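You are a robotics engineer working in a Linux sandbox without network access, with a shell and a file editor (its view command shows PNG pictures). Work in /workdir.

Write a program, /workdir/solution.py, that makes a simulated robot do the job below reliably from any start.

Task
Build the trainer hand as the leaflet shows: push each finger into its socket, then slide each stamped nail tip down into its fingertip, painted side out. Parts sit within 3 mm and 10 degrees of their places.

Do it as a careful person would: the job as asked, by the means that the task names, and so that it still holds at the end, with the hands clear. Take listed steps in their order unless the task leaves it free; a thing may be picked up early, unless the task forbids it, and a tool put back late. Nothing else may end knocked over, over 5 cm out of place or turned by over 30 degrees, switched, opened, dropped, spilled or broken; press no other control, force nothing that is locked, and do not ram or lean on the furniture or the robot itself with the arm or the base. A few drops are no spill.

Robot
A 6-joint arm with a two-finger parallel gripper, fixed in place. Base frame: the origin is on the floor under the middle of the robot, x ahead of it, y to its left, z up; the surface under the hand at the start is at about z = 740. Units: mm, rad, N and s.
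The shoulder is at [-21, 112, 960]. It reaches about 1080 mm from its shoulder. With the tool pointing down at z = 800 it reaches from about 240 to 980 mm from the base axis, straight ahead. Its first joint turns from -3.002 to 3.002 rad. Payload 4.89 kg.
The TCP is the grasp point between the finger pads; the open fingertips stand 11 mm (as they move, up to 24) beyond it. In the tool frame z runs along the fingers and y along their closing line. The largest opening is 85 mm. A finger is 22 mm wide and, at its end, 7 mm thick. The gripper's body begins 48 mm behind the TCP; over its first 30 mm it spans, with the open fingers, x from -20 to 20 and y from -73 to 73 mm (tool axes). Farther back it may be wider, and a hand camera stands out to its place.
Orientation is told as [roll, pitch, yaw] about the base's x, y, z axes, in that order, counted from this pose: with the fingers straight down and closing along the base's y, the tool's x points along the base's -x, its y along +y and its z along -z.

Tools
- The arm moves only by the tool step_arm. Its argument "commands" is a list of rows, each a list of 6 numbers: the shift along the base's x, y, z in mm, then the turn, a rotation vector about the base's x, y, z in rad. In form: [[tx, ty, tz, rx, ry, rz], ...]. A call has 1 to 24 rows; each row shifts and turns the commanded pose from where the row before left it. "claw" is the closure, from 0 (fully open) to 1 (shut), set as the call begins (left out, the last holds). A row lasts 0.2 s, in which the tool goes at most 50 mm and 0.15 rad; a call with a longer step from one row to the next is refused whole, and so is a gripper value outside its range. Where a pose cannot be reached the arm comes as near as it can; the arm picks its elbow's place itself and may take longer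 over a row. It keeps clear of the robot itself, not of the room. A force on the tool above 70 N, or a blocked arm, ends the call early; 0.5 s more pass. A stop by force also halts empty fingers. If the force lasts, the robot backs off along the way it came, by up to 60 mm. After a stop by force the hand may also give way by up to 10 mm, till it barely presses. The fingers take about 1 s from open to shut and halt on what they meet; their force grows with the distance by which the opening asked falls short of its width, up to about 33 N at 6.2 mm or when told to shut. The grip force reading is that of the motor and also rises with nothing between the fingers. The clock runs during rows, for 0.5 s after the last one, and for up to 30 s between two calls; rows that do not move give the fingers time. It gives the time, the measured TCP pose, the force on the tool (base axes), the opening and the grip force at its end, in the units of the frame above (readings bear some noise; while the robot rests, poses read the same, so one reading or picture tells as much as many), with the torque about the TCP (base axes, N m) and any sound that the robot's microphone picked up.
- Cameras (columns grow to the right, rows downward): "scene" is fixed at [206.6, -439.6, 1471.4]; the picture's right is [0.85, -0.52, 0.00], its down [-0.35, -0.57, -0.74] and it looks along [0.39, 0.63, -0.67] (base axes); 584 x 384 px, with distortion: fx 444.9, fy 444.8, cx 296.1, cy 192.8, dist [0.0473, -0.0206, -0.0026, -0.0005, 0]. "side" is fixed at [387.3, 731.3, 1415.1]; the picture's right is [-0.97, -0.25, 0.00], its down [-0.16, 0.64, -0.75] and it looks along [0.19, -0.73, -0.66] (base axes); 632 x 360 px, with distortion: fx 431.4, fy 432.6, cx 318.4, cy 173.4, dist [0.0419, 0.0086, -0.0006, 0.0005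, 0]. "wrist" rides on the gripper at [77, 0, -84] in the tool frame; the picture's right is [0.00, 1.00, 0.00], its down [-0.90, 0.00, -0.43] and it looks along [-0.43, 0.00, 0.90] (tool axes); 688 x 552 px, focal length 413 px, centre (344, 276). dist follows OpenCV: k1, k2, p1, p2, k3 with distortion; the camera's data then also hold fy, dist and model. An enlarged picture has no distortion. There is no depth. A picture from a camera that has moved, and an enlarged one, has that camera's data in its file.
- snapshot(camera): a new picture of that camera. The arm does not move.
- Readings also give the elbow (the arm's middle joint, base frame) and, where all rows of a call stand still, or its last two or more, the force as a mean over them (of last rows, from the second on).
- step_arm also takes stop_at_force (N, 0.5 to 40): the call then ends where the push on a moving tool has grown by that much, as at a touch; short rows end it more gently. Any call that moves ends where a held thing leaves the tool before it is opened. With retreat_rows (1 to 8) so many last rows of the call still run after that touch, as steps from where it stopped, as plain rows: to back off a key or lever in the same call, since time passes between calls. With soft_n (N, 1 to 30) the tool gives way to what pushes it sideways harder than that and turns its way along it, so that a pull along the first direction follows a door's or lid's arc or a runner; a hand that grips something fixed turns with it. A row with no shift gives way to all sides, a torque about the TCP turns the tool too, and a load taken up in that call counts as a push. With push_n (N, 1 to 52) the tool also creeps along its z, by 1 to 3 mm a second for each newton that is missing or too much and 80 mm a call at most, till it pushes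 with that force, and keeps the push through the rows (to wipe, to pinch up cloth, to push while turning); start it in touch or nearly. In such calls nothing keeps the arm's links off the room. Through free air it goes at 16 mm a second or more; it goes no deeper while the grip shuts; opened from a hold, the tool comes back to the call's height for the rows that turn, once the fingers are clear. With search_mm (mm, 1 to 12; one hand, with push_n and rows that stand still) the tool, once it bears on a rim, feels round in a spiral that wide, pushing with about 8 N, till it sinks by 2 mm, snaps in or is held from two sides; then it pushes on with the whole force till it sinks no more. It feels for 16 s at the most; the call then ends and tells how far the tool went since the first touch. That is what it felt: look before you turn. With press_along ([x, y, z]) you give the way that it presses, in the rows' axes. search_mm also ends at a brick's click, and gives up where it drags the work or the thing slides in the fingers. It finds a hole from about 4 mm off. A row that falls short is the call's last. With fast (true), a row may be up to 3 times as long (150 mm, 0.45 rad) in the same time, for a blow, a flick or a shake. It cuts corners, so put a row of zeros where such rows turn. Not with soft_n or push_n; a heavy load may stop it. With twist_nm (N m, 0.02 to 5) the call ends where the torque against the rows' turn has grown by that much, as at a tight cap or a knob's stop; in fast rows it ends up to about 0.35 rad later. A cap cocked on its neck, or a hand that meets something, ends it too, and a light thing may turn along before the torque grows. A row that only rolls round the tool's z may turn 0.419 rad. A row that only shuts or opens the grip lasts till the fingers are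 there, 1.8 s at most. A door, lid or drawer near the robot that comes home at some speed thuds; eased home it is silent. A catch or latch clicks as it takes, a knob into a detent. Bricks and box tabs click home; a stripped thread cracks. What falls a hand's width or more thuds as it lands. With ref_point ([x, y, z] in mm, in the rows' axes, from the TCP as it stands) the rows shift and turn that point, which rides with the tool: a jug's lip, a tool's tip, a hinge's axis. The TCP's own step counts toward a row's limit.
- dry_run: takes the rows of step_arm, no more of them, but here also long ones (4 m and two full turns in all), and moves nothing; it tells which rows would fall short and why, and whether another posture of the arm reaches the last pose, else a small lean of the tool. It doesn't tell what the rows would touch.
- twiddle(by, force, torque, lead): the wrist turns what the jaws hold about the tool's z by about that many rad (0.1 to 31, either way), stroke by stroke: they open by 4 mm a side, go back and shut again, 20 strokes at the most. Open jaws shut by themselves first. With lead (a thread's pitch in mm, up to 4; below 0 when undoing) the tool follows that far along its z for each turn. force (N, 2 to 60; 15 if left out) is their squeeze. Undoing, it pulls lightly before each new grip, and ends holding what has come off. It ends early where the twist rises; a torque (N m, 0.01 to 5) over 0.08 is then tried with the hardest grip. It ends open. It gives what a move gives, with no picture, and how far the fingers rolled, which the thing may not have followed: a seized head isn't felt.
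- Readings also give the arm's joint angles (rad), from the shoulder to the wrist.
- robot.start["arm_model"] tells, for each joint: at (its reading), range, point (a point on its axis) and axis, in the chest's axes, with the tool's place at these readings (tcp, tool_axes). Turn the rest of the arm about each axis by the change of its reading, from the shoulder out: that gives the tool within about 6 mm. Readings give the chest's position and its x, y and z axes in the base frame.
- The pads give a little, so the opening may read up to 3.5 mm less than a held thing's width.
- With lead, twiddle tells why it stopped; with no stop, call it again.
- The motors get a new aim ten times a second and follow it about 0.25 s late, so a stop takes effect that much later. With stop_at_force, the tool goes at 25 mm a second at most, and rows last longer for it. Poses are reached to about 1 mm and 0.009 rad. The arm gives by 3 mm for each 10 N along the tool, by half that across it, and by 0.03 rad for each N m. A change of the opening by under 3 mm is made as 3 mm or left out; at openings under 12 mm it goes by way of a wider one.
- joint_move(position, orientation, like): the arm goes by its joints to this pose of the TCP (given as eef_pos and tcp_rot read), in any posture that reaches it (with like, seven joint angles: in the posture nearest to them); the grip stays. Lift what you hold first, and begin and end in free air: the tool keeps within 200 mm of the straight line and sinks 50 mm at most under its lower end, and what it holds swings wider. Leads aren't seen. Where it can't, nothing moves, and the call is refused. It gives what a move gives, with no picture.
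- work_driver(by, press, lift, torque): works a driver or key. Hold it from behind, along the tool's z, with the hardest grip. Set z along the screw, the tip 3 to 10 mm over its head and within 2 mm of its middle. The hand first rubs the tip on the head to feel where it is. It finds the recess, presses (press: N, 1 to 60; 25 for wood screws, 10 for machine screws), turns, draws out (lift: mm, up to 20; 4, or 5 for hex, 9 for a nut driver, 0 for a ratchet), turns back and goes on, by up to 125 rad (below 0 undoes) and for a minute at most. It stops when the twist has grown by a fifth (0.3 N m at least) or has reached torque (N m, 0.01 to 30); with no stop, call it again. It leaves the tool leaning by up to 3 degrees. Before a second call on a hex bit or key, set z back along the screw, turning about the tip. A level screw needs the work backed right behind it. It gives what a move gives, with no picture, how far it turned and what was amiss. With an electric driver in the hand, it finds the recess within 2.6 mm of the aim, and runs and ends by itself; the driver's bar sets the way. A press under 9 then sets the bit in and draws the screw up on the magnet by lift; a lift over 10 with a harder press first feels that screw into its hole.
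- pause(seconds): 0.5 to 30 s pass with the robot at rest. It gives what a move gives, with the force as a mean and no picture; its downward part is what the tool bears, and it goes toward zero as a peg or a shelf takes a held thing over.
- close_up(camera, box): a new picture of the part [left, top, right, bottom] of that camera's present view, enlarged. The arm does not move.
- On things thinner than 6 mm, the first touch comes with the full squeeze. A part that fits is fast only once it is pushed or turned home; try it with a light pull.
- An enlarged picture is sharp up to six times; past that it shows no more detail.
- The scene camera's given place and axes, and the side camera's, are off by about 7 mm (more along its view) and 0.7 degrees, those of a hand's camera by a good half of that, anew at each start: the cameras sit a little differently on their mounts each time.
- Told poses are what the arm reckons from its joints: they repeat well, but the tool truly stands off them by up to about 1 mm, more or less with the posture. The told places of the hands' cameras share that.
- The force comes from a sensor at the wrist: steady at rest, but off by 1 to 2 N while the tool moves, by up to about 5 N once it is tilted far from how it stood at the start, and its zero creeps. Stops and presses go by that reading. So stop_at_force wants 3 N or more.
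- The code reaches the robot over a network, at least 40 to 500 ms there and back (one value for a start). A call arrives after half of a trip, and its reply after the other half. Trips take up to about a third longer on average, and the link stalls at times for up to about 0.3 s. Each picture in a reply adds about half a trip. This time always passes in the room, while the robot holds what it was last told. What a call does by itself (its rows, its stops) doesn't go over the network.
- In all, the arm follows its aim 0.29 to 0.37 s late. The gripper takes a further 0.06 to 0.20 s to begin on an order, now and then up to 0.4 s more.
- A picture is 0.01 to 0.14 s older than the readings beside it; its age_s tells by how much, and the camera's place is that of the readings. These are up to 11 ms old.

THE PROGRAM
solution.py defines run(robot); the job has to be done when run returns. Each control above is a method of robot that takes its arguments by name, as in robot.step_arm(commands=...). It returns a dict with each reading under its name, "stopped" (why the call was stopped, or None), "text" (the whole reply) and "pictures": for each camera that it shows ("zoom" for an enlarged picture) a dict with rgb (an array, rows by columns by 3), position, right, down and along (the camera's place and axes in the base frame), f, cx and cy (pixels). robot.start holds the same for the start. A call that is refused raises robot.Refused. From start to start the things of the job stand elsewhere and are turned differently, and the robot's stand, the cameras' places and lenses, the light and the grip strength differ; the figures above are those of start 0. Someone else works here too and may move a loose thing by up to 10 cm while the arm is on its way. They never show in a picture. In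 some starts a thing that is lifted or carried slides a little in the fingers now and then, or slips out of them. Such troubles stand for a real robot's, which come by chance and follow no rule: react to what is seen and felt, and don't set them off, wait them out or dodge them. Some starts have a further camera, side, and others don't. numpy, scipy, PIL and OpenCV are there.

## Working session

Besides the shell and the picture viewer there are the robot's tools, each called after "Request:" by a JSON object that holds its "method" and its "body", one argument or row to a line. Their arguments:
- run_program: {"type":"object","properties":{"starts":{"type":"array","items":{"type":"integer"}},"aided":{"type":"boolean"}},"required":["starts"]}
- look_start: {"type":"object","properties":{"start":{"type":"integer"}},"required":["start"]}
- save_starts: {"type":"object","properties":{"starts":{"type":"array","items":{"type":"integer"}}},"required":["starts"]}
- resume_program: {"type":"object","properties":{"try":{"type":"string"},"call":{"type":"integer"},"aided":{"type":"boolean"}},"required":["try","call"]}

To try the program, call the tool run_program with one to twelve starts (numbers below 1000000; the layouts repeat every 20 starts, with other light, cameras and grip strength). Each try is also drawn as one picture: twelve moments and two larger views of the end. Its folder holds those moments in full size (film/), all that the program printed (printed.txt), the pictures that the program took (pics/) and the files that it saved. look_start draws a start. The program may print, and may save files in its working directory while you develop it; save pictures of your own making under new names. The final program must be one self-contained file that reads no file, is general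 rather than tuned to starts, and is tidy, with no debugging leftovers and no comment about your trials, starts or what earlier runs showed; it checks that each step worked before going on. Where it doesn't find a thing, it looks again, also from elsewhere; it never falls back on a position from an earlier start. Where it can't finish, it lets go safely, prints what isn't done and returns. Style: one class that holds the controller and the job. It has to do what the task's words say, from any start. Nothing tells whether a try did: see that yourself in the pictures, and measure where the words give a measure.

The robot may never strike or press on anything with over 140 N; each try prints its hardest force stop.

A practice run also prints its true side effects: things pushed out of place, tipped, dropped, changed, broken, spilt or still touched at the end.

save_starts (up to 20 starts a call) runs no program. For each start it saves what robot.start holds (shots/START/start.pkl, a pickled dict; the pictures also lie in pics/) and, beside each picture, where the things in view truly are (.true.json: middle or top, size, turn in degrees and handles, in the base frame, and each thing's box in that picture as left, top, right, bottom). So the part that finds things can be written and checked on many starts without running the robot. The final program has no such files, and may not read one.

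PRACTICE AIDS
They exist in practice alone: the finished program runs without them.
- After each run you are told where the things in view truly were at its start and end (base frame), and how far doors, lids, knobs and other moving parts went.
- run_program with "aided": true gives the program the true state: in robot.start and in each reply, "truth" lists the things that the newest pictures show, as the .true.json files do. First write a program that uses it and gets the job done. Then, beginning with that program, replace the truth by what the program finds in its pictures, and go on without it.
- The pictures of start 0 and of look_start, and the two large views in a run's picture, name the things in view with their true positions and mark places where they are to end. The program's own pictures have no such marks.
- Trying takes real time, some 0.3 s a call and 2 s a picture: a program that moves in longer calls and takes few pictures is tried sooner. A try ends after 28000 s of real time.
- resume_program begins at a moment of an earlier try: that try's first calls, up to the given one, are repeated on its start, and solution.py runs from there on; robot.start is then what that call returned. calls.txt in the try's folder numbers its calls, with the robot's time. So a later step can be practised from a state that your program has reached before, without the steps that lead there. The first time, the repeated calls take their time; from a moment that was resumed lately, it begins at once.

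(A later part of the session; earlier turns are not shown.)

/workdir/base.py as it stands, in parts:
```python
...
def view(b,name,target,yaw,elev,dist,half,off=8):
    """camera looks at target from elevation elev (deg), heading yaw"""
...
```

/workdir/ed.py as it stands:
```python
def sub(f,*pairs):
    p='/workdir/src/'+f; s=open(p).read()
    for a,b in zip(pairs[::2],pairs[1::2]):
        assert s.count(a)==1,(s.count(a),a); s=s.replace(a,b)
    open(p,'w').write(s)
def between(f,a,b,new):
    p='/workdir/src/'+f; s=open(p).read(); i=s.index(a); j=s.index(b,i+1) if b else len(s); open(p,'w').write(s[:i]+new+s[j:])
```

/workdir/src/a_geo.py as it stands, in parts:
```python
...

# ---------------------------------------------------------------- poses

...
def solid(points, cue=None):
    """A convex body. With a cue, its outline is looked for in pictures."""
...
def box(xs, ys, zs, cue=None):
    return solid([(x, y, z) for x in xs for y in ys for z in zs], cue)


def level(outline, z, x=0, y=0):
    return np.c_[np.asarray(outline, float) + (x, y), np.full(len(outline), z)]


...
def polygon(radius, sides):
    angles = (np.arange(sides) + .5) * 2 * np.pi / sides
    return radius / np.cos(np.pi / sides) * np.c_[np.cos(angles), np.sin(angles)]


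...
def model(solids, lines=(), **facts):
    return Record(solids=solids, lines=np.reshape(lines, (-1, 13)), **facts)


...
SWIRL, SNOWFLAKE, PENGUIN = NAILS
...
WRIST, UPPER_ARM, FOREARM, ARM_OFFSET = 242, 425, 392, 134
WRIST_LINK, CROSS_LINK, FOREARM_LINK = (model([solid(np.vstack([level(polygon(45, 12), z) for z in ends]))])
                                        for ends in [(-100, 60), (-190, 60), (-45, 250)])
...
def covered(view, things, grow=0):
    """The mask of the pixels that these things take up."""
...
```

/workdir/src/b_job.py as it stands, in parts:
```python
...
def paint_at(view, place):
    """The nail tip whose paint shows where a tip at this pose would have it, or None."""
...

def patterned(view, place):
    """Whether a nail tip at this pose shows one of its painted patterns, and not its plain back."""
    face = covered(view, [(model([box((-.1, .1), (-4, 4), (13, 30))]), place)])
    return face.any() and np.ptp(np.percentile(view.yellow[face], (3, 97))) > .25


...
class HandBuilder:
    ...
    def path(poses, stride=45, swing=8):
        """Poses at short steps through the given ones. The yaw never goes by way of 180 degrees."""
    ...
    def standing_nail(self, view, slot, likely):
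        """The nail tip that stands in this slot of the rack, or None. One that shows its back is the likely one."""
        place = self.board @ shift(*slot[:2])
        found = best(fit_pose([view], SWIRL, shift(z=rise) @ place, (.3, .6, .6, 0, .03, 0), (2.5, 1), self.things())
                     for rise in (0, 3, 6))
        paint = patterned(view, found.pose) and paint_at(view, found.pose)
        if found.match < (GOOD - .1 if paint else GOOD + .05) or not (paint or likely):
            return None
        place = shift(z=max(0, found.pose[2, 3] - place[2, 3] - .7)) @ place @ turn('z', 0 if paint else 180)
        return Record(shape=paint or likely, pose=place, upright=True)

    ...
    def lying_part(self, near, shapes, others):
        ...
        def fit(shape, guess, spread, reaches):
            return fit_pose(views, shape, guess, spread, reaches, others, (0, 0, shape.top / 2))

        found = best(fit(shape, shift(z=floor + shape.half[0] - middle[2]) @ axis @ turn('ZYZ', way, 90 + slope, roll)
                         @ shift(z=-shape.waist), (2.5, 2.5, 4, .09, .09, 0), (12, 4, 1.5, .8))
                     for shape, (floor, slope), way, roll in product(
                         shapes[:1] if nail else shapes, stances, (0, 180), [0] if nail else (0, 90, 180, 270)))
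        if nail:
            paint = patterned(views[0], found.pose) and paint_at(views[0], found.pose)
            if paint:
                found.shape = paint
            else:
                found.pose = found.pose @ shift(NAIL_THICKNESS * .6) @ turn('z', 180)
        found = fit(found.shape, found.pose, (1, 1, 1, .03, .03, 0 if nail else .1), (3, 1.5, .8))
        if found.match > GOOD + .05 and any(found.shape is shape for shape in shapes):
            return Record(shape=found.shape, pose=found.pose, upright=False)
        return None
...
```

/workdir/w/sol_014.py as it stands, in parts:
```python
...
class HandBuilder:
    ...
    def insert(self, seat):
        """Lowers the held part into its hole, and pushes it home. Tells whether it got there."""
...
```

```bash
cd /workdir && cat src/z_dev.py src/z_exp.py build.py lg.sh ed.py dev.py replay.py; cat w/t12.py; ls runs
```

```text
# ======== development only ========
import pickle as _pk, time as _t, sys as _sys
_log = open('log.txt', 'w'); _views = []; _t0 = _t.time(); _B = []
np.set_printoptions(precision=2, suppress=True, linewidth=200)
def _say(*a): print(f'[{_B[0].reply["clock"]:.0f}]' if _B else '', *a, file=_log, flush=True)
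_mv = make_view
def make_view(picture, correction, opening, tint=(0, 0)):
    v = _mv(picture, correction, opening, tint); v.id = len(_views); _views.append(v); v.rgb = picture['rgb']; v.marks = {}
    _pk.dump(dict(picture, opening=opening, m=untwist(correction), tint=tuple(tint), rgb=cv2.imencode('.png', picture['rgb'])[1]), open(f'v{v.id:03d}.pkl', 'wb'))
    _say('picture', v.id, _sys._getframe(2).f_code.co_name, v.tool[:3, 3])
    for old in _views[:-12]:
        if hasattr(old, 'lab') and old.id not in _keep: _flush(old); del old.lab, old.red, old.yellow, old.light, old.rgb
    return v
_keep = set()
def _flush(v):
    im = v.rgb[:, :, ::-1].copy()
    for uv, ok in v.marks.values():
        for a, b in uv: cv2.circle(im, (int(a * 16), int(b * 16)), 12, (0, 255, 0) if ok else (0, 0, 255), -1, cv2.LINE_AA, 4)
    cv2.imwrite(f'o{v.id:03d}.jpg', im)
_best = best
def best(fits):
    r = _best(fits); _say('   best', _sys._getframe(1).f_code.co_name, getattr(getattr(r, 'shape', 0), 'name', ''), r.pose[:3, 3], round(float(r.match), 2)); return r
_fe = fit_edges
def fit_edges(items, placing, spread, reaches):
    r = _fe(items, placing, spread, reaches)
    f = _sys._getframe(1)
    while f.f_code.co_name in ('fit_pose', '<genexpr>', 'fit', 'best'):
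        many = many or f.f_code.co_name == '<genexpr>' if 'many' in dir() else f.f_code.co_name == '<genexpr>'
        f = f.f_back
    who = f.f_code.co_name
    if 'many' in dir() and many: return r
    _say('   fit', who, getattr(items[0][1], 'name', ''), sorted({i[0].id for i in items}), r.values * np.where(np.array(spread) < .19, 57.3, 1) if who != 'check_grip' else r.values * [1, 1, 1, 57.3, 57.3, 57.3], round(float(r.match), 2), round(max(-999, float(r.support))))
    for k, ((v, sh, bl), M) in enumerate(zip(items, placing(r.values)) if who != 'check_grip' else []):
        P = edge_points(v, sh, M, bl)[0]
        v.marks[who, k, len(v.marks) if who.startswith(('stand', 'survey')) else 0] = project(v, apply(M, P))[::2], r.match > GOOD
    return r
def _wrap(name, after):
    old = getattr(HandBuilder, name)
    def new(self, *a, **k):
        r = old(self, *a, **k); after(self, r, *a, **k); return r
    setattr(HandBuilder, name, new)
_wrap('feel', lambda s, r, way, strides, force: _say('   feel', force, s.reply['stopped'], s.tool[:3, 3], s.reply['wrist_force'], s.opening, 'foot', (s.tool @ s.held.grip)[:3, 3] if s.held else ''))
_wrap('grasp', lambda s, r, part, tool, width: _say('grasped', part.shape.name, s.opening, round(width, 1), (inv(tool) @ s.tool)[:3, 3]))
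_wrap('push_home', lambda s, r, seat: _say('pushed', s.off_seat(seat)))
_wrap('enter', lambda s, r, seat, depth, least=5: _say('insert', r, seat[:3, 3], (s.tool @ s.held.grip)[:3, 3] - seat[:3, 3]))
_st = HandBuilder.note
def _note(s, reply):
    _st(s, reply)
    if reply.get('stopped') and 'changed by as much' not in reply['stopped']: _say('STOP', reply['stopped'][:90], s.tool[:3, 3], s.opening, reply['wrist_force'])
HandBuilder.note = _note
_cg = HandBuilder.check_grip
def _check(s, view):
    g = s.held.grip; _keep.discard(-1)
    try: _cg(s, view)
    finally:
        P = shift(z=fingertip(s.opening) - 8); d = untwist(inv(P) @ s.held.grip @ inv(g) @ P) * [1, 1, 1, 57.3, 57.3, 57.3]
        _say('   grip', 'SLID' if norm(d) > 2.5 else '', d)
        view.marks['grip'] = project(view, apply(inv(view.pose) @ view.tool @ s.held.grip, edge_points(view, s.held.shape, inv(view.pose) @ view.tool @ s.held.grip, carried(inv(view.pose), view.hand))[0]))[::2], True
HandBuilder.check_grip = _check
_wrap('find_board', lambda s, r: _keep.add(r.id))
_wrap('recover', lambda s, r: _say('survey', s.board[:3, 3], round(s.board_yaw(), 2), s.palm[:3, 3], round(heading(s.palm[:, 0]), 2), untwist(s.correction) * [1, 1, 1, 1e3, 1e3, 1e3], [(p.shape.name[:6], p.pose[:3, 3].round().tolist(), round(heading(p.pose[:, 0 if p.upright else 2]))) for p in s.loose]))
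_wrap('fit_part', lambda s, r, place, shape: _say('== DONE', place, shape.name))
_print = print
def print(*a, **k):
    _print(*a, **k)
    if 'file' not in k: _say('!!', *a)
def run(robot):
    if 'arm_model' not in robot.start:
        robot.start = dict(robot.step_arm(commands=[[0] * 6]), arm_model={'point': [[60, 0, 0]]})
    b = HandBuilder(robot); _B.append(b)
    if _STATE:
        b.correction, b.board, b.palm = map(np.array, _STATE); b.calibrated = True
        for place, shape in JOB[:_SEED]: b.seated[place, shape.nail] = shape, inv(b.palm) @ b.seat_of(place, shape)
    try: b.run()
    finally:
        for v in _views:
            if hasattr(v, 'rgb'): _flush(v)
        _print('clock', b.reply['clock'], 'real', round(_t.time() - _t0), 'cpu', round(_t.process_time()), 'pictures', len(_views))

def _find(s, spot):
    part = s.lying_part(np.array([*spot[:2], 745.]), [SWIRL], s.things())
    if not part:
        s.loose = []; s.survey_nails(); s.survey_strays(s.find_board()); part = s.loose.pop()
    return part

def _exp(s):
    s.move(shift(z=60) @ s.tool); s.find_furniture(s.find_board())
    spot = np.array(_SPOT)
    for k in range(_EXP):
        s.loose = []; part = _find(s, spot); s.loose = [part]
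        side = 'back' if part.pose[2, 0] > 0 else 'paint'
        try:
            if not part.upright:
                spot = s.axis_of(part)[:3, 3]; part = s.stand_up(part)
            s.take_upright(part, s.seat_of('little', SWIRL))
            _print('EXP', side, 'ok', s.reply['clock']); _say('EXP', side, 'ok')
            goal = shift(*apply(s.board, (-150, -100, 70))) @ turn('ZX', 40 * k - 120 if k % 7 else 10, 25 * (-1) ** k) @ HOME
            s.travel(goal); s.move(shift(z=-28) @ goal); s.release(); spot = apply(part.pose, (0, 0, 17))
        except RuntimeError as e:
            _print('EXP', side, 'LOST', e, s.reply['clock']); _say('EXP', side, 'LOST', e)
            if s.held: s.set_down()
HandBuilder.run = _exp
import sys
s=open('/workdir/src/a_geo.py').read()+open('/workdir/src/b_job.py').read()
open('/workdir/w/clean.py','w').write(s)
if 'final' not in sys.argv:
    s+='\n_SEED = 0; _DROP = {}; _STATE = None\n'
    for a in sys.argv[1:]:
        if '=' in a: s+='_'+a+'\n'
        else:
            import replay; h=replay.begin(a); s+='_STATE = '+repr([x.tolist() for x in (h.correction,h.board,h.palm)])+'\n'
    s+=open('/workdir/src/z_dev.py').read()
    if any(a.startswith('EXP=') for a in sys.argv): s+=open('/workdir/src/z_exp.py').read()
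open('/workdir/solution.py','w').write(s); compile(s,'solution.py','exec')
#!/bin/bash
# lg.sh run_start from_time to_time
awk -v a=${2:-0} -v b=${3:-99999} '{t=substr($1,2)+0; if(t>=a&&t<=b)print}' runs/$1/log.txt | grep -v "survey_nails\|measure_palm\|fit standing_finger" | sed 's/the force on the tool changed by as much as was asked; the commanded pose now lies on the row.s line, as far along as the tool got/F/' | cut -c1-${4:-200}
def sub(f,*pairs):
    p='/workdir/src/'+f; s=open(p).read()
    for a,b in zip(pairs[::2],pairs[1::2]):
        assert s.count(a)==1,(s.count(a),a); s=s.replace(a,b)
    open(p,'w').write(s)
def between(f,a,b,new):
    p='/workdir/src/'+f; s=open(p).read(); i=s.index(a); j=s.index(b,i+1) if b else len(s); open(p,'w').write(s[:i]+new+s[j:])
import sys,pickle,time; sys.path.insert(0,'/workdir/src')
from a_geo import *
np.set_printoptions(precision=2,suppress=True,linewidth=170)
def ld(f,m=np.zeros(6),opening=None):
    p=pickle.load(open(f if f.endswith('.pkl') else f+'.pkl','rb')); v=make_view(p,twist(m),opening or p.get('opening',85.1)); v.rgb=p['rgb']; v.B=p.get('B'); return v
def show(v,things,others=(),hand=True,s=1):
    im=cv2.resize(v.rgb[:,:,::-1],None,fx=s,fy=s,interpolation=cv2.INTER_CUBIC).copy(); eye=inv(v.pose)
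    for sh,T in things:
        P,N,C,_=edge_points(v,sh,eye@T,carried(eye,list(others)+(v.hand if hand else [])))
        for (a,b),n in zip((project(v,apply(eye@T,P))+.5)*s-.5,N):
            cv2.line(im,(int(a*16),int(b*16)),(int((a+2*n[0])*16),int((b+2*n[1])*16)),(0,255,0),1,cv2.LINE_AA,4)
    return im
def sheet(ims,cols,out='/workdir/w/m.png',s=1):
    ims=[cv2.resize(i,None,fx=s,fy=s,interpolation=cv2.INTER_AREA) for i in ims]
    h=max(i.shape[0] for i in ims); w=max(i.shape[1] for i in ims); M=np.zeros((-(-len(ims)//cols)*h,cols*w,3),np.uint8)
    for k,i in enumerate(ims): M[k//cols*h:k//cols*h+i.shape[0],k%cols*w:k%cols*w+i.shape[1]]=i
    cv2.imwrite(out,M)
def resid(v,sh,M,blk=(),reach=.8):
    p,n,c,_=edge_points(v,sh,M,blk)
    if not len(p): return p,np.zeros(0),np.zeros(0),n
    s=apply(M,p); sc=v.focal/s[:,2]; st=np.maximum(reach*sc/16,.4)
    e,w=edge_evidence(v,project(v,s),n,c,st); pull=e**2*np.exp(-.5*(w/(reach*sc[:,None]))**2); b=pull.argmax(1); r=np.arange(len(p))
    return p,w[r,b]/sc,e[r,b],n
def lv(run,k):
    p=pickle.load(open(f'/workdir/runs/{run}/v{k:03d}.pkl','rb')); p['rgb']=cv2.imdecode(p['rgb'],1)
    v=make_view(p,twist(p['m']),p['opening'],p['tint']); v.rgb=p['rgb']; return v
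import sys,re; sys.path.insert(0,'/workdir'); sys.path.insert(0,'/workdir/w')
from clean import *
import pickle,glob,time,os
np.set_printoptions(precision=2,suppress=True,linewidth=190)
def pk(run,k):
    p=pickle.load(open(f'/workdir/runs/{run}/v{k:03d}.pkl','rb')); p['rgb']=cv2.imdecode(p['rgb'],1); return p
class R:
    Refused=KeyError; start=pickle.load(open('/workdir/shots/0/start.pkl','rb'))
class Replay(HandBuilder):
    def __init__(s,run): super().__init__(R()); s.run_=run; s.next=0; s.views=[]
    def get(s,k):
        p=pk(s.run_,k); v=make_view(p,s.correction,p['opening'],s.tint); v.rgb=p['rgb']; s.tool=v.tool; s.opening=p['opening']; s.views.append(v); return v
    def picture(s,*a,**k): s.next+=1; return s.get(s.next-1)
    look=picture
    def move(s,*a,**k): pass
    travel=set_jaws=ease=move
def logl(run): return open(f'/workdir/runs/{run}/log.txt').read().split('\n')
def begin(run):
    L=logl(run); old=[l for l in L if 'fit find_board' in l]
    if old: k=int(re.search(r'\[(\d+)\] \[',old[0][6:]).group(1))
    else:
        i=next(i for i,l in enumerate(L) if 'best find_palm' in l); k=int(re.search(r'picture (\d+)',[l for l in L[:i] if ' picture ' in l][-1]).group(1))
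    h=Replay(run); v=h.get(k); h.aim_by_pads(v); h.board,ok=h.board_in(v,748); h.find_furniture(v); h.find_palm(v); h.p0=h.palm; h.next=k+1
    h.check_hand(h.calibrate(v)); h.overview=v; return h
import sys; sys.path.insert(0,'/workdir')
from replay import *
sh=np.array([60,0,960.])
for m,p in arm(shift(283.4,327.6,1068.6)@HOME,sh): print(p[:3,3],p[:3,2])
print('elbow',apply(p,(0,0,392)))
h=begin('016_start34'); h.seated={}
for place,shape in JOB[:9]: h.seated[place,shape.nail]=shape,inv(h.palm)@h.seat_of(place,shape)
part=Record(shape=SWIRL,pose=shift(640,415.7,742.2)@turn('z',-90)@turn('y',90-17))
for z in (826,850):
    T=shift(638.9,363.3,z)@turn('z',-90)@turn('y',45)@HOME
    print(clearance(arm(T,sh),h.hand(),99))
# nails in racks over all runs
for run in sorted(os.listdir('runs')):
  if '014'<=run<'017':
    h=begin(run); v=h.get(h.next); out=[]
    for slot in SLOTS:
        p=h.standing_nail(v,slot,None); place=h.board@shift(*slot[:2]); face=covered(v,[(model([box((-.1,.1),(-4,4),(13,30))]),place)])
        out.append((p and p.shape.name[:4],p and round(p.pose[2,3]-h.board[2,3],1),round(np.ptp(np.percentile(v.yellow[face],(3,97))),2)))
    print(run,str(out).replace('np.float64',''))
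for run,k in (('016_start34',35),('019_start34',20),('020_start34',3)):
    h=begin('016_start34'); h.run_=run; v=h.get(k)
    print([(round(best(fit_pose([v],SWIRL,shift(z=r)@h.board@shift(*s[:2]),(.3,.6,.6,0,.03,0),(2.5,1),h.things()) for r in (0,3,6)).match,2)) for s in SLOTS])
002_start1
003_start3
004_start3
005_start3
006_start3
007_start3
008_start3
009_start3
010_start3
011_start11
011_start15
011_start17
011_start3
011_start6
011_start7
012_start3
013_start3
013_start6
014_start3
014_start6
015_start20
015_start21
015_start22
015_start24
015_start25
015_start27
015_start28
015_start29
015_start30
015_start31
016_start32
016_start33
016_start34
016_start35
017_start34
018_start34
019_start34
020_start34
021_start34
022_start34
023_start34
```

```bash
cd /workdir && cat > w/e30.py <<'EOF'
import sys; sys.path.insert(0,'/workdir')
from ed import *
between('a_geo.py','def patterned(view, place):',None,'''def front_at(view, place):
    """The nail tip whose painted side shows at this pose, or None. The plain back may look white, too."""
    paint, face = paint_at(view, place), covered(view, [(model([box((-.1, .1), (-4, 4), (13, 30))]), place)])
    plain = not face.any() or np.ptp(np.percentile(view.yellow[face], (3, 97))) < .25
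    return None if paint is SNOWFLAKE and plain else paint
''')
sub('b_job.py','paint = patterned(view, found.pose) and paint_at(view, found.pose)','paint = front_at(view, found.pose)',
 'paint = patterned(views[0], found.pose) and paint_at(views[0], found.pose)','paint = front_at(views[0], found.pose)')
sub('a_geo.py','(model([solid(np.vstack([level(polygon(45, 12), z) for z in ends]))])','(model([solid(np.vstack([level(polygon(56, 12), z) for z in ends]))])')
EOF
python w/e30.py && python build.py && tail -3 src/a_geo.py && head -5 src/b_job.py && python w/t12.py 2>&1 | tail -24; cat w/plan.py; cat lay.py
```

```text
import sys; sys.path.insert(0,'/workdir'); sys.path.insert(0,'/workdir/w')
from clean import *
import lay,pickle
np.set_printoptions(precision=1,suppress=True,linewidth=170)
class R:
    Refused=KeyError
def make(n,flip=0,roll=0):
    r=R(); r.start=pickle.load(open(f'/workdir/shots/{n}/start.pkl','rb')); h=HandBuilder(r)
    b,th,fs,lf,_=lay.layout(n)
    h.board=shift(*b); h.palm=shift(*b)@shift(y=-5)
    table=h.board@shift(z=-8); h.furniture=[(model([box((-900, 900), (-1200, 1200), (-60, 0))]), table)]
    foot=level(rounded(5,210,0),740,b[0]+195,b[1]); up=np.array((135,0,265))
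    h.furniture.append((model([solid(np.vstack([foot, foot + up, foot + up * (2, 2, 0)]))]), np.eye(4)))
    for y,s in [(284,LONG),(200,MEDIUM),(158,LITTLE)]: h.loose.append(Record(shape=s,pose=h.board@shift(-20,y)@turn('z',20),upright=True))
    h.seated['index',False]=MEDIUM,shift(0,38.34,84)
    part=Record(shape=THUMB,pose=shift(*th['centre'])@turn('z',th['yaw']-90+flip)@turn('YZ',90,roll)@shift(z=-31),upright=False)
    h.loose.append(part); h.reachable=lambda *t:True
    return h,part
if __name__=='__main__':
  for n in range(20):
    h,part=make(n)
    reach=13
    ways = [(along, yaw, pitch) for along in (0, reach, -reach) for yaw in (0, 180) for pitch in (0, 20, -20, 40, -40)]+[(-PEG / 2, yaw, pitch) for yaw in (90, -90) for pitch in (0, 20, -20)]
    g=[(round(h.lying_grasp(part,*w).room,1),w,h.within_limit(h.lying_grasp(part,*w).tool)) for w in ways]
    print(n,'slant',round(h.lying_grasp(part,-5,0,45).room,1),'vert',[x[0] for x in g if x[1][2]==0],sorted(g)[-2:])
import json,glob,numpy as np
def things(n):
    out={}
    for f in glob.glob(f'/workdir/shots/{n}/pics/*.true.json'):
        for t in json.load(open(f))['things']: out[t['name'],tuple(t['centre'])]=t
    return list(out.values())
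def layout(n):
    T=things(n); lf=[t for t in T if 'long' in t['name']][0]; b=np.array([lf['centre'][0]+20,lf['centre'][1]-284,748.])
    g=lambda s:[t for t in T if s in t['name']]
    return b,g('thumb')[0],g('finger'),g('leaflet'),[t for t in T if 'trainer' not in t['name'] and 'nail' not in t['name'] and 'board' not in t['name']]
if __name__=='__main__':
  for n in range(20):
    b,th,fs,lf,oth=layout(n)
    print(n,b[:2],'thumb',np.array(th['centre'])-b,th['yaw'],th['tilt'],'leaf',[(np.array(l['centre'])-b,l['yaw'],l['size']) for l in lf],[o['name'] for o in oth])Traceback (most recent call last):
  File "/workdir/w/e30.py", line 3, in <module>
    between('a_geo.py','def patterned(view, place):',None,'''def front_at(view, place):
    ~~~~~~~^^^^^^^^^^^^^^^^^^^^^^^^^^^^^^^^^^^^^^^^^^^^^^^^^^^^^^^^^^^^^^^^^^^^^^^^^^^^
        """The nail tip whose painted side shows at this pose, or None. The plain back may look white, too."""
        ^^^^^^^^^^^^^^^^^^^^^^^^^^^^^^^^^^^^^^^^^^^^^^^^^^^^^^^^^^^^^^^^^^^^^^^^^^^^^^^^^^^^^^^^^^^^^^^^^^^^^^
    ...<2 lines>...
        return None if paint is SNOWFLAKE and plain else paint
        ^^^^^^^^^^^^^^^^^^^^^^^^^^^^^^^^^^^^^^^^^^^^^^^^^^^^^^
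    ''')
    ^^^^
  File "/workdir/ed.py", line 7, in between
    p='/workdir/src/'+f; s=open(p).read(); i=s.index(a); j=s.index(b,i+1) if b else len(s); open(p,'w').write(s[:i]+new+s[j:])
                                             ~~~~~~~^^^
ValueError: substring not found
```

```bash
cd /workdir && cat > w/e30.py <<'EOF'
import sys; sys.path.insert(0,'/workdir')
from ed import *
between('b_job.py','def patterned(view, place):','# ------','''def front_at(view, place):
    """The nail tip whose painted side shows at this pose, or None. The plain back may look white, too."""
    paint, face = paint_at(view, place), covered(view, [(model([box((-.1, .1), (-4, 4), (13, 30))]), place)])
    plain = not face.any() or np.ptp(np.percentile(view.yellow[face], (3, 97))) < .25
    return None if paint is SNOWFLAKE and plain else paint


''')
sub('b_job.py','paint = patterned(view, found.pose) and paint_at(view, found.pose)','paint = front_at(view, found.pose)',
 'paint = patterned(views[0], found.pose) and paint_at(views[0], found.pose)','paint = front_at(views[0], found.pose)')
sub('a_geo.py','(model([solid(np.vstack([level(polygon(45, 12), z) for z in ends]))])','(model([solid(np.vstack([level(polygon(56, 12), z) for z in ends]))])')
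EOF
python w/e30.py && python build.py && python w/t12.py 2>&1 | tail -24; cat w/plan2.py
```

```text
[ 202.45  268.88 1310.6 ] [-0.59  0.81  0.  ]
[ 281.14  160.41 1310.6 ] [-0.8  -0.58  0.15]
elbow [ -32.59  -67.16 1369.32]
-2.6159139057961127
14.61844975184766
014_start3 [('blue', (0.0), (1.22)), ('whit', (0.0), (0.65)), ('blue', (0.0), (1.24)), ('teal', (0.0), (0.28)), ('blue', (0.0), (1.28))]
014_start6 [('blue', (0.0), (1.21)), ('whit', (0.0), (0.77)), ('blue', (0.0), (1.23)), ('teal', (0.0), (0.35)), ('blue', (0.0), (1.28))]
015_start20 [('blue', (0.0), (1.24)), ('whit', (0.0), (0.56)), ('blue', (0.0), (1.24)), ('teal', (0.0), (0.29)), ('blue', (0.0), (1.31))]
015_start21 [('blue', (0.0), (1.25)), ('whit', (0.0), (0.54)), ('blue', (0.0), (1.25)), ('teal', (0.0), (0.27)), ('blue', (0.0), (1.31))]
015_start22 [('blue', (0.0), (1.25)), ('whit', (0.0), (0.66)), ('blue', (0.0), (1.26)), ('teal', (0.0), (0.29)), ('blue', (0.0), (1.3))]
015_start24 [('blue', (0.0), (1.27)), ('whit', (0.0), (0.56)), ('blue', (0.0), (1.26)), ('teal', (0.0), (0.28)), ('blue', (0.0), (1.3))]
015_start25 [('blue', (0.0), (1.23)), ('whit', (0.0), (0.65)), ('blue', (0.0), (1.23)), ('teal', (0.0), (0.28)), ('blue', (0.0), (1.3))]
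015_start27 [('blue', (0.0), (1.23)), ('whit', (0.0), (0.79)), ('blue', (0.0), (1.24)), ('teal', (0.0), (0.32)), ('blue', (0.0), (1.28))]
015_start28 [('blue', (0.0), (1.24)), ('whit', (0.0), (0.57)), ('blue', (0.0), (1.24)), ('teal', (0.0), (0.27)), ('blue', (0.0), (1.31))]
015_start29 [('blue', (0.0), (1.25)), ('whit', (0.0), (0.56)), ('blue', (0.0), (1.24)), ('teal', (0.0), (0.27)), ('blue', (0.0), (1.31))]
015_start30 [('blue', (0.0), (1.24)), ('whit', (0.0), (0.63)), ('blue', (0.0), (1.22)), ('teal', (0.0), (0.29)), ('blue', (0.0), (1.28))]
015_start31 [('blue', (0.0), (1.21)), ('whit', (0.0), (0.84)), ('blue', (0.0), (1.24)), ('teal', (0.0), (0.33)), ('blue', (0.0), (1.28))]
016_start32 [('blue', (0.0), (1.24)), ('whit', (0.0), (0.52)), ('blue', (0.0), (1.24)), ('teal', (0.0), (0.27)), ('blue', (0.0), (1.3))]
016_start33 [('blue', (0.0), (1.22)), ('whit', (0.0), (0.48)), ('blue', (0.0), (1.2)), ('teal', (0.0), (0.23)), ('blue', (0.0), (1.26))]
016_start34 [('blue', (0.0), (1.19)), ('whit', (0.0), (0.86)), ('blue', (0.0), (1.22)), ('teal', (0.0), (0.35)), ('blue', (0.0), (1.28))]
016_start35 [('blue', (0.0), (1.24)), ('whit', (0.0), (0.55)), ('blue', (0.0), (1.23)), ('teal', (0.0), (0.27)), ('blue', (0.0), (1.29))]
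[np.float64(0.09), np.float64(0.67), np.float64(0.91), np.float64(0.77), np.float64(0.87)]
[np.float64(0.1), np.float64(0.05), np.float64(0.06), np.float64(0.05), np.float64(0.06)]
[0, 0, 0, 0, 0]
from plan import *
import time
for n in range(20):
  for flip in (0,180):
    h,part=make(n,flip); h.reachable=lambda *t:all(np.allclose(h.within_reach(x),x) for x in t)
    t=time.time()
    if h.slanted_grasp(part): print(n,flip,'direct'); continue
    try:
        g,tool=h.plan_lay_out(part); rel=inv(h.axis_of(part))@g.tool
        print(n,flip,round(g.room,1),round(g.width),'tilt',round(np.degrees(np.arccos(min(1,-g.tool[2,2])))),'yaw',round(wrap(heading(g.tool[:,1])-90)),round(wrap(heading(tool[:,1])-90)),tool[:3,3]-h.board[:3,3],round(time.time()-t,1))
    except RuntimeError as e: print(n,flip,e)
for roll in (0,180):
    h,part=make(5,0,roll); shape=THUMB; grasp=h.lying_grasp(part,-5,0,45); grip=inv(grasp.tool)@part.pose; things=h.things(part)[1:]; ff=turn('z', -heading(inv(grip)[:, 2]))
    for hole in h.free_holes(THUMB):
        place=h.board@shift(*hole[:2])@ff; g=h.grasp_from_above(shape,place,h.seat_of('thumb',THUMB),things)
        print(roll,hole,h.room(place@inv(grip),grasp.width+GAP,things),g.room,g.worth,g.tool[:3,3])
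```

Request:
{"method": "run_program", "body": {
  "starts": [36,37,38,39,40,41,42,43]
}}

```text
start 36: the program ran to its end; ended at 535 s after 268 calls; force stops 0; side effects: none; picture: runs/024_start36/film.png
truly, at the start (base frame, mm): trainer long finger middle [625.0, 364.0, 798.0], turned -76.0 degrees; trainer thumb middle [690.0, 320.0, 758.0], turned 27.0 degrees; trainer medium finger middle [625.0, 280.0, 791.0], turned -112.0 degrees; trainer little finger middle [625.0, 238.0, 784.0], turned -82.0 degrees; trainer medium finger middle [625.0, 196.0, 791.0], turned -65.0 degrees; blue swirl nail tip middle [623.0, -31.0, 765.0], turned -90.0 degrees; white snowflake nail tip middle [623.0, -73.0, 765.0], turned -90.0 degrees; blue swirl nail tip middle [623.0, -115.0, 765.0], turned -90.0 degrees; teal penguin nail tip middle [623.0, -157.0, 765.0], turned -90.0 degrees; blue swirl nail tip middle [623.0, -199.0, 765.0], turned -90.0 degrees; trainer palm middle [645.0, 81.0, 798.0], turned -90.0 degrees
truly, at the end (base frame, mm): trainer long finger middle [646.0, 88.0, 882.0], turned -91.0 degrees; trainer thumb middle [646.0, 144.0, 829.0], turned -90.0 degrees; trainer medium finger middle [645.0, 62.0, 875.0], turned -90.0 degrees; trainer little finger middle [646.0, 36.0, 868.0], turned -90.0 degrees; trainer medium finger middle [646.0, 113.0, 875.0], turned -90.0 degrees; blue swirl nail tip middle [640.0, 113.0, 920.0], turned -90.0 degrees; white snowflake nail tip middle [640.0, 62.0, 920.0], turned -91.0 degrees; blue swirl nail tip middle [640.0, 88.0, 934.0], turned -90.0 degrees; teal penguin nail tip middle [641.0, 145.0, 862.0], turned -90.0 degrees; blue swirl nail tip middle [640.0, 37.0, 906.0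], turned -90.0 degrees; trainer palm middle [645.0, 81.0, 798.0], turned -90.0 degrees; blue parts board middle [645.0, 80.0, 752.0], turned -90.0 degrees
clock 535.1 real 787 cpu 34 pictures 48

start 37: the program ran to its end; ended at 547 s after 284 calls; force stops 0; side effects: none; picture: runs/024_start37/film.png
truly, at the start (base frame, mm): trainer long finger middle [575.0, 314.0, 798.0], turned -76.0 degrees; trainer thumb middle [617.0, 336.0, 758.0], turned -137.0 degrees; trainer medium finger middle [575.0, 230.0, 791.0], turned -112.0 degrees; trainer little finger middle [575.0, 188.0, 784.0], turned -82.0 degrees; trainer medium finger middle [575.0, 146.0, 791.0], turned -65.0 degrees; blue swirl nail tip middle [573.0, -81.0, 765.0], turned -90.0 degrees; white snowflake nail tip middle [573.0, -123.0, 765.0], turned -90.0 degrees; blue swirl nail tip middle [573.0, -165.0, 765.0], turned -90.0 degrees; teal penguin nail tip middle [573.0, -207.0, 765.0], turned -90.0 degrees; blue swirl nail tip middle [573.0, -249.0, 765.0], turned -90.0 degrees; trainer palm middle [595.0, 31.0, 798.0], turned -90.0 degrees; blue parts board middle [595.0, 30.0, 752.0], turned -90.0 degrees; trainer hand leaflet middle [888.0, 5.0, 873.0], turned -83.0 degrees
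truly, at the end (base frame, mm): trainer long finger middle [595.0, 38.0, 882.0], turned -90.0 degrees; trainer thumb middle [617.0, 336.0, 758.0], turned -137.0 degrees; trainer medium finger middle [595.0, 12.0, 875.0], turned -91.0 degrees; trainer little finger middle [595.0, -14.0, 868.0], turned -90.0 degrees; trainer medium finger middle [595.0, 64.0, 875.0], turned -90.0 degrees; blue swirl nail tip middle [590.0, 63.0, 920.0], turned -90.0 degrees; white snowflake nail tip middle [589.0, 12.0, 920.0], turned -91.0 degrees; blue swirl nail tip middle [590.0, 37.0, 934.0], turned -90.0 degrees; teal penguin nail tip middle [573.0, -207.0, 765.0], turned -90.0 degrees; blue swirl nail tip middle [590.0, -14.0, 906.0], turned -90.0 degrees; trainer palm middle [595.0, 31.0, 798.0], turned -90.0 degrees; blue parts board middle [595.0, 30.0, 752.0], turned -90.0 degrees
Setback: there is no room to take the thumb
Setback: there is no room to take the thumb
Setback: there is no room to take the thumb
Setback: there is no room to take the thumb
Setback: there is no room to take the thumb
Setback: there is no room to take the thumb
Not done: the thumb (thumb)
Not done: the teal penguin nail tip (thumb)
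clock 547.3 real 794 cpu 77 pictures 78

start 38: the program ran to its end; ended at 563 s after 289 calls; force stops 0; side effects: none; picture: runs/024_start38/film.png
truly, at the start (base frame, mm): trainer long finger middle [725.0, 364.0, 798.0], turned -76.0 degrees; trainer thumb middle [806.0, 334.0, 758.0], turned 137.0 degrees; trainer medium finger middle [725.0, 280.0, 791.0], turned -112.0 degrees; trainer little finger middle [725.0, 238.0, 784.0], turned -82.0 degrees; trainer medium finger middle [725.0, 196.0, 791.0], turned -65.0 degrees; blue swirl nail tip middle [723.0, -31.0, 765.0], turned -90.0 degrees; white snowflake nail tip middle [723.0, -73.0, 765.0], turned -90.0 degrees; blue swirl nail tip middle [723.0, -115.0, 765.0], turned -90.0 degrees; teal penguin nail tip middle [723.0, -157.0, 765.0], turned -90.0 degrees; blue swirl nail tip middle [723.0, -199.0, 765.0], turned -90.0 degrees
truly, at the end (base frame, mm): trainer long finger middle [745.0, 87.0, 882.0], turned -91.0 degrees; trainer thumb middle [745.0, 144.0, 829.0], turned -89.0 degrees; trainer medium finger middle [745.0, 62.0, 875.0], turned -90.0 degrees; trainer little finger middle [745.0, 36.0, 868.0], turned -90.0 degrees; trainer medium finger middle [745.0, 113.0, 875.0], turned -90.0 degrees; blue swirl nail tip middle [740.0, 114.0, 920.0], turned -90.0 degrees; white snowflake nail tip middle [740.0, 61.0, 920.0], turned -90.0 degrees; blue swirl nail tip middle [740.0, 87.0, 934.0], turned -90.0 degrees; teal penguin nail tip middle [740.0, 144.0, 862.0], turned -89.0 degrees; blue swirl nail tip middle [740.0, 36.0, 906.0], turned -90.0 degrees; trainer palm middle [745.0, 81.0, 798.0], turned -90.0 degrees; blue parts board middle [745.0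, 80.0, 752.0], turned -90.0 degrees
clock 563.2 real 865 cpu 40 pictures 51

start 39: the program ran to its end; ended at 586 s after 314 calls; force stops 0; side effects: none; picture: runs/024_start39/film.png
truly, at the start (base frame, mm): trainer long finger middle [575.0, 264.0, 798.0], turned -76.0 degrees; trainer thumb middle [516.0, 96.0, 758.0], turned 160.0 degrees; trainer medium finger middle [575.0, 180.0, 791.0], turned -112.0 degrees; trainer little finger middle [575.0, 138.0, 784.0], turned -82.0 degrees; trainer medium finger middle [575.0, 96.0, 791.0], turned -65.0 degrees; blue swirl nail tip middle [573.0, -131.0, 765.0], turned -90.0 degrees; white snowflake nail tip middle [573.0, -173.0, 765.0], turned -90.0 degrees; blue swirl nail tip middle [573.0, -215.0, 765.0], turned -90.0 degrees; teal penguin nail tip middle [573.0, -257.0, 765.0], turned -90.0 degrees; blue swirl nail tip middle [573.0, -299.0, 765.0], turned -90.0 degrees
truly, at the end (base frame, mm): trainer long finger middle [596.0, -12.0, 882.0], turned -90.0 degrees; trainer thumb middle [596.0, 44.0, 829.0], turned -90.0 degrees; trainer medium finger middle [596.0, -38.0, 875.0], turned -90.0 degrees; trainer little finger middle [595.0, -63.0, 868.0], turned -90.0 degrees; trainer medium finger middle [596.0, 14.0, 875.0], turned -90.0 degrees; blue swirl nail tip middle [590.0, 14.0, 920.0], turned -90.0 degrees; white snowflake nail tip middle [591.0, -38.0, 920.0], turned -90.0 degrees; blue swirl nail tip middle [590.0, -12.0, 934.0], turned -90.0 degrees; teal penguin nail tip middle [590.0, 44.0, 862.0], turned -89.0 degrees; blue swirl nail tip middle [590.0, -63.0, 906.0], turned -90.0 degrees; trainer palm middle [595.0, -19.0, 798.0], turned -90.0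 degrees; blue parts board middle [595.0, -20.0, 752.0], turned -90.0 degrees
Setback: the thumb is no longer where it was
clock 586.5 real 854 cpu 45 pictures 62

start 40: the program ran to its end; ended at 636 s after 285 calls; force stops 0; side effects: none; picture: runs/024_start40/film.png
truly, at the start (base frame, mm): trainer long finger middle [575.0, 364.0, 798.0], turned -76.0 degrees; trainer thumb middle [531.0, 339.0, 758.0], turned -51.0 degrees; trainer medium finger middle [575.0, 280.0, 791.0], turned -112.0 degrees; trainer little finger middle [575.0, 238.0, 784.0], turned -82.0 degrees; trainer medium finger middle [575.0, 196.0, 791.0], turned -65.0 degrees; blue swirl nail tip middle [573.0, -31.0, 765.0], turned -90.0 degrees; white snowflake nail tip middle [573.0, -73.0, 765.0], turned -90.0 degrees; blue swirl nail tip middle [573.0, -115.0, 765.0], turned -90.0 degrees; teal penguin nail tip middle [573.0, -157.0, 765.0], turned -90.0 degrees; blue swirl nail tip middle [573.0, -199.0, 765.0], turned -90.0 degrees; brass leg middle [395.0, 770.0, 782.0], turned 90.0 degrees
truly, at the end (base frame, mm): trainer long finger middle [596.0, 88.0, 882.0], turned -90.0 degrees; trainer thumb middle [596.0, 144.0, 829.0], turned -90.0 degrees; trainer medium finger middle [596.0, 62.0, 875.0], turned -90.0 degrees; trainer little finger middle [596.0, 36.0, 868.0], turned -90.0 degrees; trainer medium finger middle [595.0, 114.0, 875.0], turned -90.0 degrees; blue swirl nail tip middle [590.0, 113.0, 920.0], turned -90.0 degrees; white snowflake nail tip middle [590.0, 62.0, 920.0], turned -90.0 degrees; blue swirl nail tip middle [590.0, 87.0, 934.0], turned -90.0 degrees; teal penguin nail tip middle [590.0, 144.0, 862.0], turned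 -90.0 degrees; blue swirl nail tip middle [590.0, 36.0, 906.0], turned -90.0 degrees; trainer palm middle [595.0, 81.0, 798.0], turned -90.0 degrees; blue parts board middle [595.0, 80.0, 752.0], turned -90.0 degrees; trainer hand leaflet middle [862.0, 112.0, 873.0], turned -80.0 degrees
clock 635.3 real 941 cpu 38 pictures 49

start 41: the program ran to its end; ended at 842 s after 426 calls; force stops 0; side effects: none; picture: runs/024_start41/film.png
truly, at the start (base frame, mm): trainer long finger middle [625.0, 314.0, 798.0], turned -76.0 degrees; trainer thumb middle [705.0, 307.0, 758.0], turned -74.0 degrees; trainer medium finger middle [625.0, 230.0, 791.0], turned -112.0 degrees; trainer little finger middle [625.0, 188.0, 784.0], turned -82.0 degrees; trainer medium finger middle [625.0, 146.0, 791.0], turned -65.0 degrees; blue swirl nail tip middle [623.0, -81.0, 765.0], turned -90.0 degrees; white snowflake nail tip middle [623.0, -123.0, 765.0], turned -90.0 degrees; blue swirl nail tip middle [623.0, -165.0, 765.0], turned -90.0 degrees; teal penguin nail tip middle [623.0, -207.0, 765.0], turned -90.0 degrees; blue swirl nail tip middle [623.0, -249.0, 765.0], turned -90.0 degrees; trainer palm middle [645.0, 31.0, 798.0], turned -90.0 degrees; blue parts board middle [645.0, 30.0, 752.0], turned -90.0 degrees; trainer hand leaflet middle [934.0, -48.0, 873.0], turned -87.0 degrees
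truly, at the end (base frame, mm): trainer long finger middle [645.0, 38.0, 882.0], turned -90.0 degrees; trainer thumb middle [646.0, 94.0, 829.0], turned -89.0 degrees; trainer medium finger middle [646.0, 13.0, 875.0], turned -90.0 degrees; trainer little finger middle [646.0, -13.0, 868.0], turned -90.0 degrees; trainer medium finger middle [645.0, 64.0, 875.0], turned -90.0 degrees; blue swirl nail tip middle [640.0, 64.0, 920.0], turned -90.0 degrees; white snowflake nail tip middle [640.0, 12.0, 920.0], turned -90.0 degrees; blue swirl nail tip middle [640.0, 39.0, 934.0], turned -90.0 degrees; teal penguin nail tip middle [617.0, -213.0, 770.0], turned -88.0 degrees; blue swirl nail tip middle [640.0, -13.0, 906.0], turned -90.0 degrees; trainer palm middle [645.0, 31.0, 798.0], turned -90.0 degrees; blue parts board middle [645.0, 30.0, 752.0], turned -90.0 degrees
Setback: the blue swirl nail tip slipped out of the jaws
Setback: the teal penguin nail tip slipped out of the jaws
Setback: no teal penguin nail tip is to be seen
Setback: no teal penguin nail tip is to be seen
Setback: no teal penguin nail tip is to be seen
Setback: no teal penguin nail tip is to be seen
Setback: no teal penguin nail tip is to be seen
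Not done: the teal penguin nail tip (thumb)
clock 841.7 real 1140 cpu 65 pictures 118

start 42: the program ran to its end; ended at 600 s after 288 calls; force stops 0; side effects: none; picture: runs/024_start42/film.png
truly, at the start (base frame, mm): trainer long finger middle [575.0, 414.0, 798.0], turned -76.0 degrees; trainer thumb middle [519.0, 344.0, 758.0], turned -134.0 degrees; trainer medium finger middle [575.0, 330.0, 791.0], turned -112.0 degrees; trainer little finger middle [575.0, 288.0, 784.0], turned -82.0 degrees; trainer medium finger middle [575.0, 246.0, 791.0], turned -65.0 degrees; blue swirl nail tip middle [573.0, 19.0, 765.0], turned -90.0 degrees; white snowflake nail tip middle [573.0, -23.0, 765.0], turned -90.0 degrees; blue swirl nail tip middle [573.0, -65.0, 765.0], turned -90.0 degrees; teal penguin nail tip middle [573.0, -107.0, 765.0], turned -90.0 degrees; blue swirl nail tip middle [573.0, -149.0, 765.0], turned -90.0 degrees; trainer palm middle [595.0, 131.0, 798.0], turned -90.0 degrees; blue parts board middle [595.0, 130.0, 752.0], turned -90.0 degrees
truly, at the end (base frame, mm): trainer long finger middle [595.0, 138.0, 882.0], turned -90.0 degrees; trainer thumb middle [519.0, 344.0, 758.0], turned -135.0 degrees; trainer medium finger middle [595.0, 112.0, 875.0], turned -90.0 degrees; trainer little finger middle [595.0, 87.0, 868.0], turned -90.0 degrees; trainer medium finger middle [595.0, 164.0, 875.0], turned -90.0 degrees; blue swirl nail tip middle [589.0, 163.0, 920.0], turned -90.0 degrees; white snowflake nail tip middle [589.0, 112.0, 920.0], turned -90.0 degrees; blue swirl nail tip middle [590.0, 138.0, 934.0], turned -90.0 degrees; teal penguin nail tip middle [573.0, -107.0, 765.0], turned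 -90.0 degrees; blue swirl nail tip middle [589.0, 87.0, 906.0], turned -90.0 degrees; trainer palm middle [595.0, 131.0, 798.0], turned -90.0 degrees; blue parts board middle [595.0, 130.0, 752.0], turned -90.0 degrees; trainer hand leaflet middle [863.0, 81.0, 873.0], turned -102.0 degrees
Setback: there is no room to take the thumb
Setback: there is no room to take the thumb
Setback: there is no room to take the thumb
Setback: there is no room to take the thumb
Setback: there is no room to take the thumb
Setback: there is no room to take the thumb
Not done: the thumb (thumb)
Not done: the teal penguin nail tip (thumb)
clock 599.8 real 880 cpu 76 pictures 80

start 43: the program ran to its end; ended at 538 s after 287 calls; force stops 0; side effects: none; picture: runs/024_start43/film.png
truly, at the start (base frame, mm): trainer long finger middle [575.0, 464.0, 798.0], turned -76.0 degrees; trainer thumb middle [615.0, 440.0, 758.0], turned -162.0 degrees; trainer medium finger middle [575.0, 380.0, 791.0], turned -112.0 degrees; trainer little finger middle [575.0, 338.0, 784.0], turned -82.0 degrees; trainer medium finger middle [575.0, 296.0, 791.0], turned -65.0 degrees; blue swirl nail tip middle [573.0, 69.0, 765.0], turned -90.0 degrees; white snowflake nail tip middle [573.0, 27.0, 765.0], turned -90.0 degrees; blue swirl nail tip middle [573.0, -15.0, 765.0], turned -90.0 degrees; teal penguin nail tip middle [573.0, -57.0, 765.0], turned -90.0 degrees; blue swirl nail tip middle [573.0, -99.0, 765.0], turned -90.0 degrees; trainer palm middle [595.0, 181.0, 798.0], turned -90.0 degrees; blue parts board middle [595.0, 180.0, 752.0], turned -90.0 degrees; trainer hand leaflet middle [877.0, 197.0, 873.0], turned -98.0 degrees
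truly, at the end (base frame, mm): trainer long finger middle [595.0, 188.0, 882.0], turned -90.0 degrees; trainer thumb middle [595.0, 244.0, 829.0], turned -90.0 degrees; trainer medium finger middle [595.0, 162.0, 875.0], turned -90.0 degrees; trainer little finger middle [595.0, 137.0, 868.0], turned -90.0 degrees; trainer medium finger middle [595.0, 214.0, 875.0], turned -91.0 degrees; blue swirl nail tip middle [590.0, 214.0, 920.0], turned -91.0 degrees; white snowflake nail tip middle [589.0, 162.0, 920.0], turned -90.0 degrees; blue swirl nail tip middle [590.0, 188.0, 934.0], turned -90.0 degrees; teal penguin nail tip middle [590.0, 245.0, 862.0], turned -90.0 degrees; blue swirl nail tip middle [589.0, 137.0, 906.0], turned -91.0 degrees; trainer palm middle [595.0, 181.0, 798.0], turned -90.0 degrees; blue parts board middle [595.0, 180.0, 752.0], turned -90.0 degrees; trainer hand leaflet middle [877.0, 197.0, 873.0], turned -98.0 degrees
clock 538.1 real 834 cpu 39 pictures 50
```

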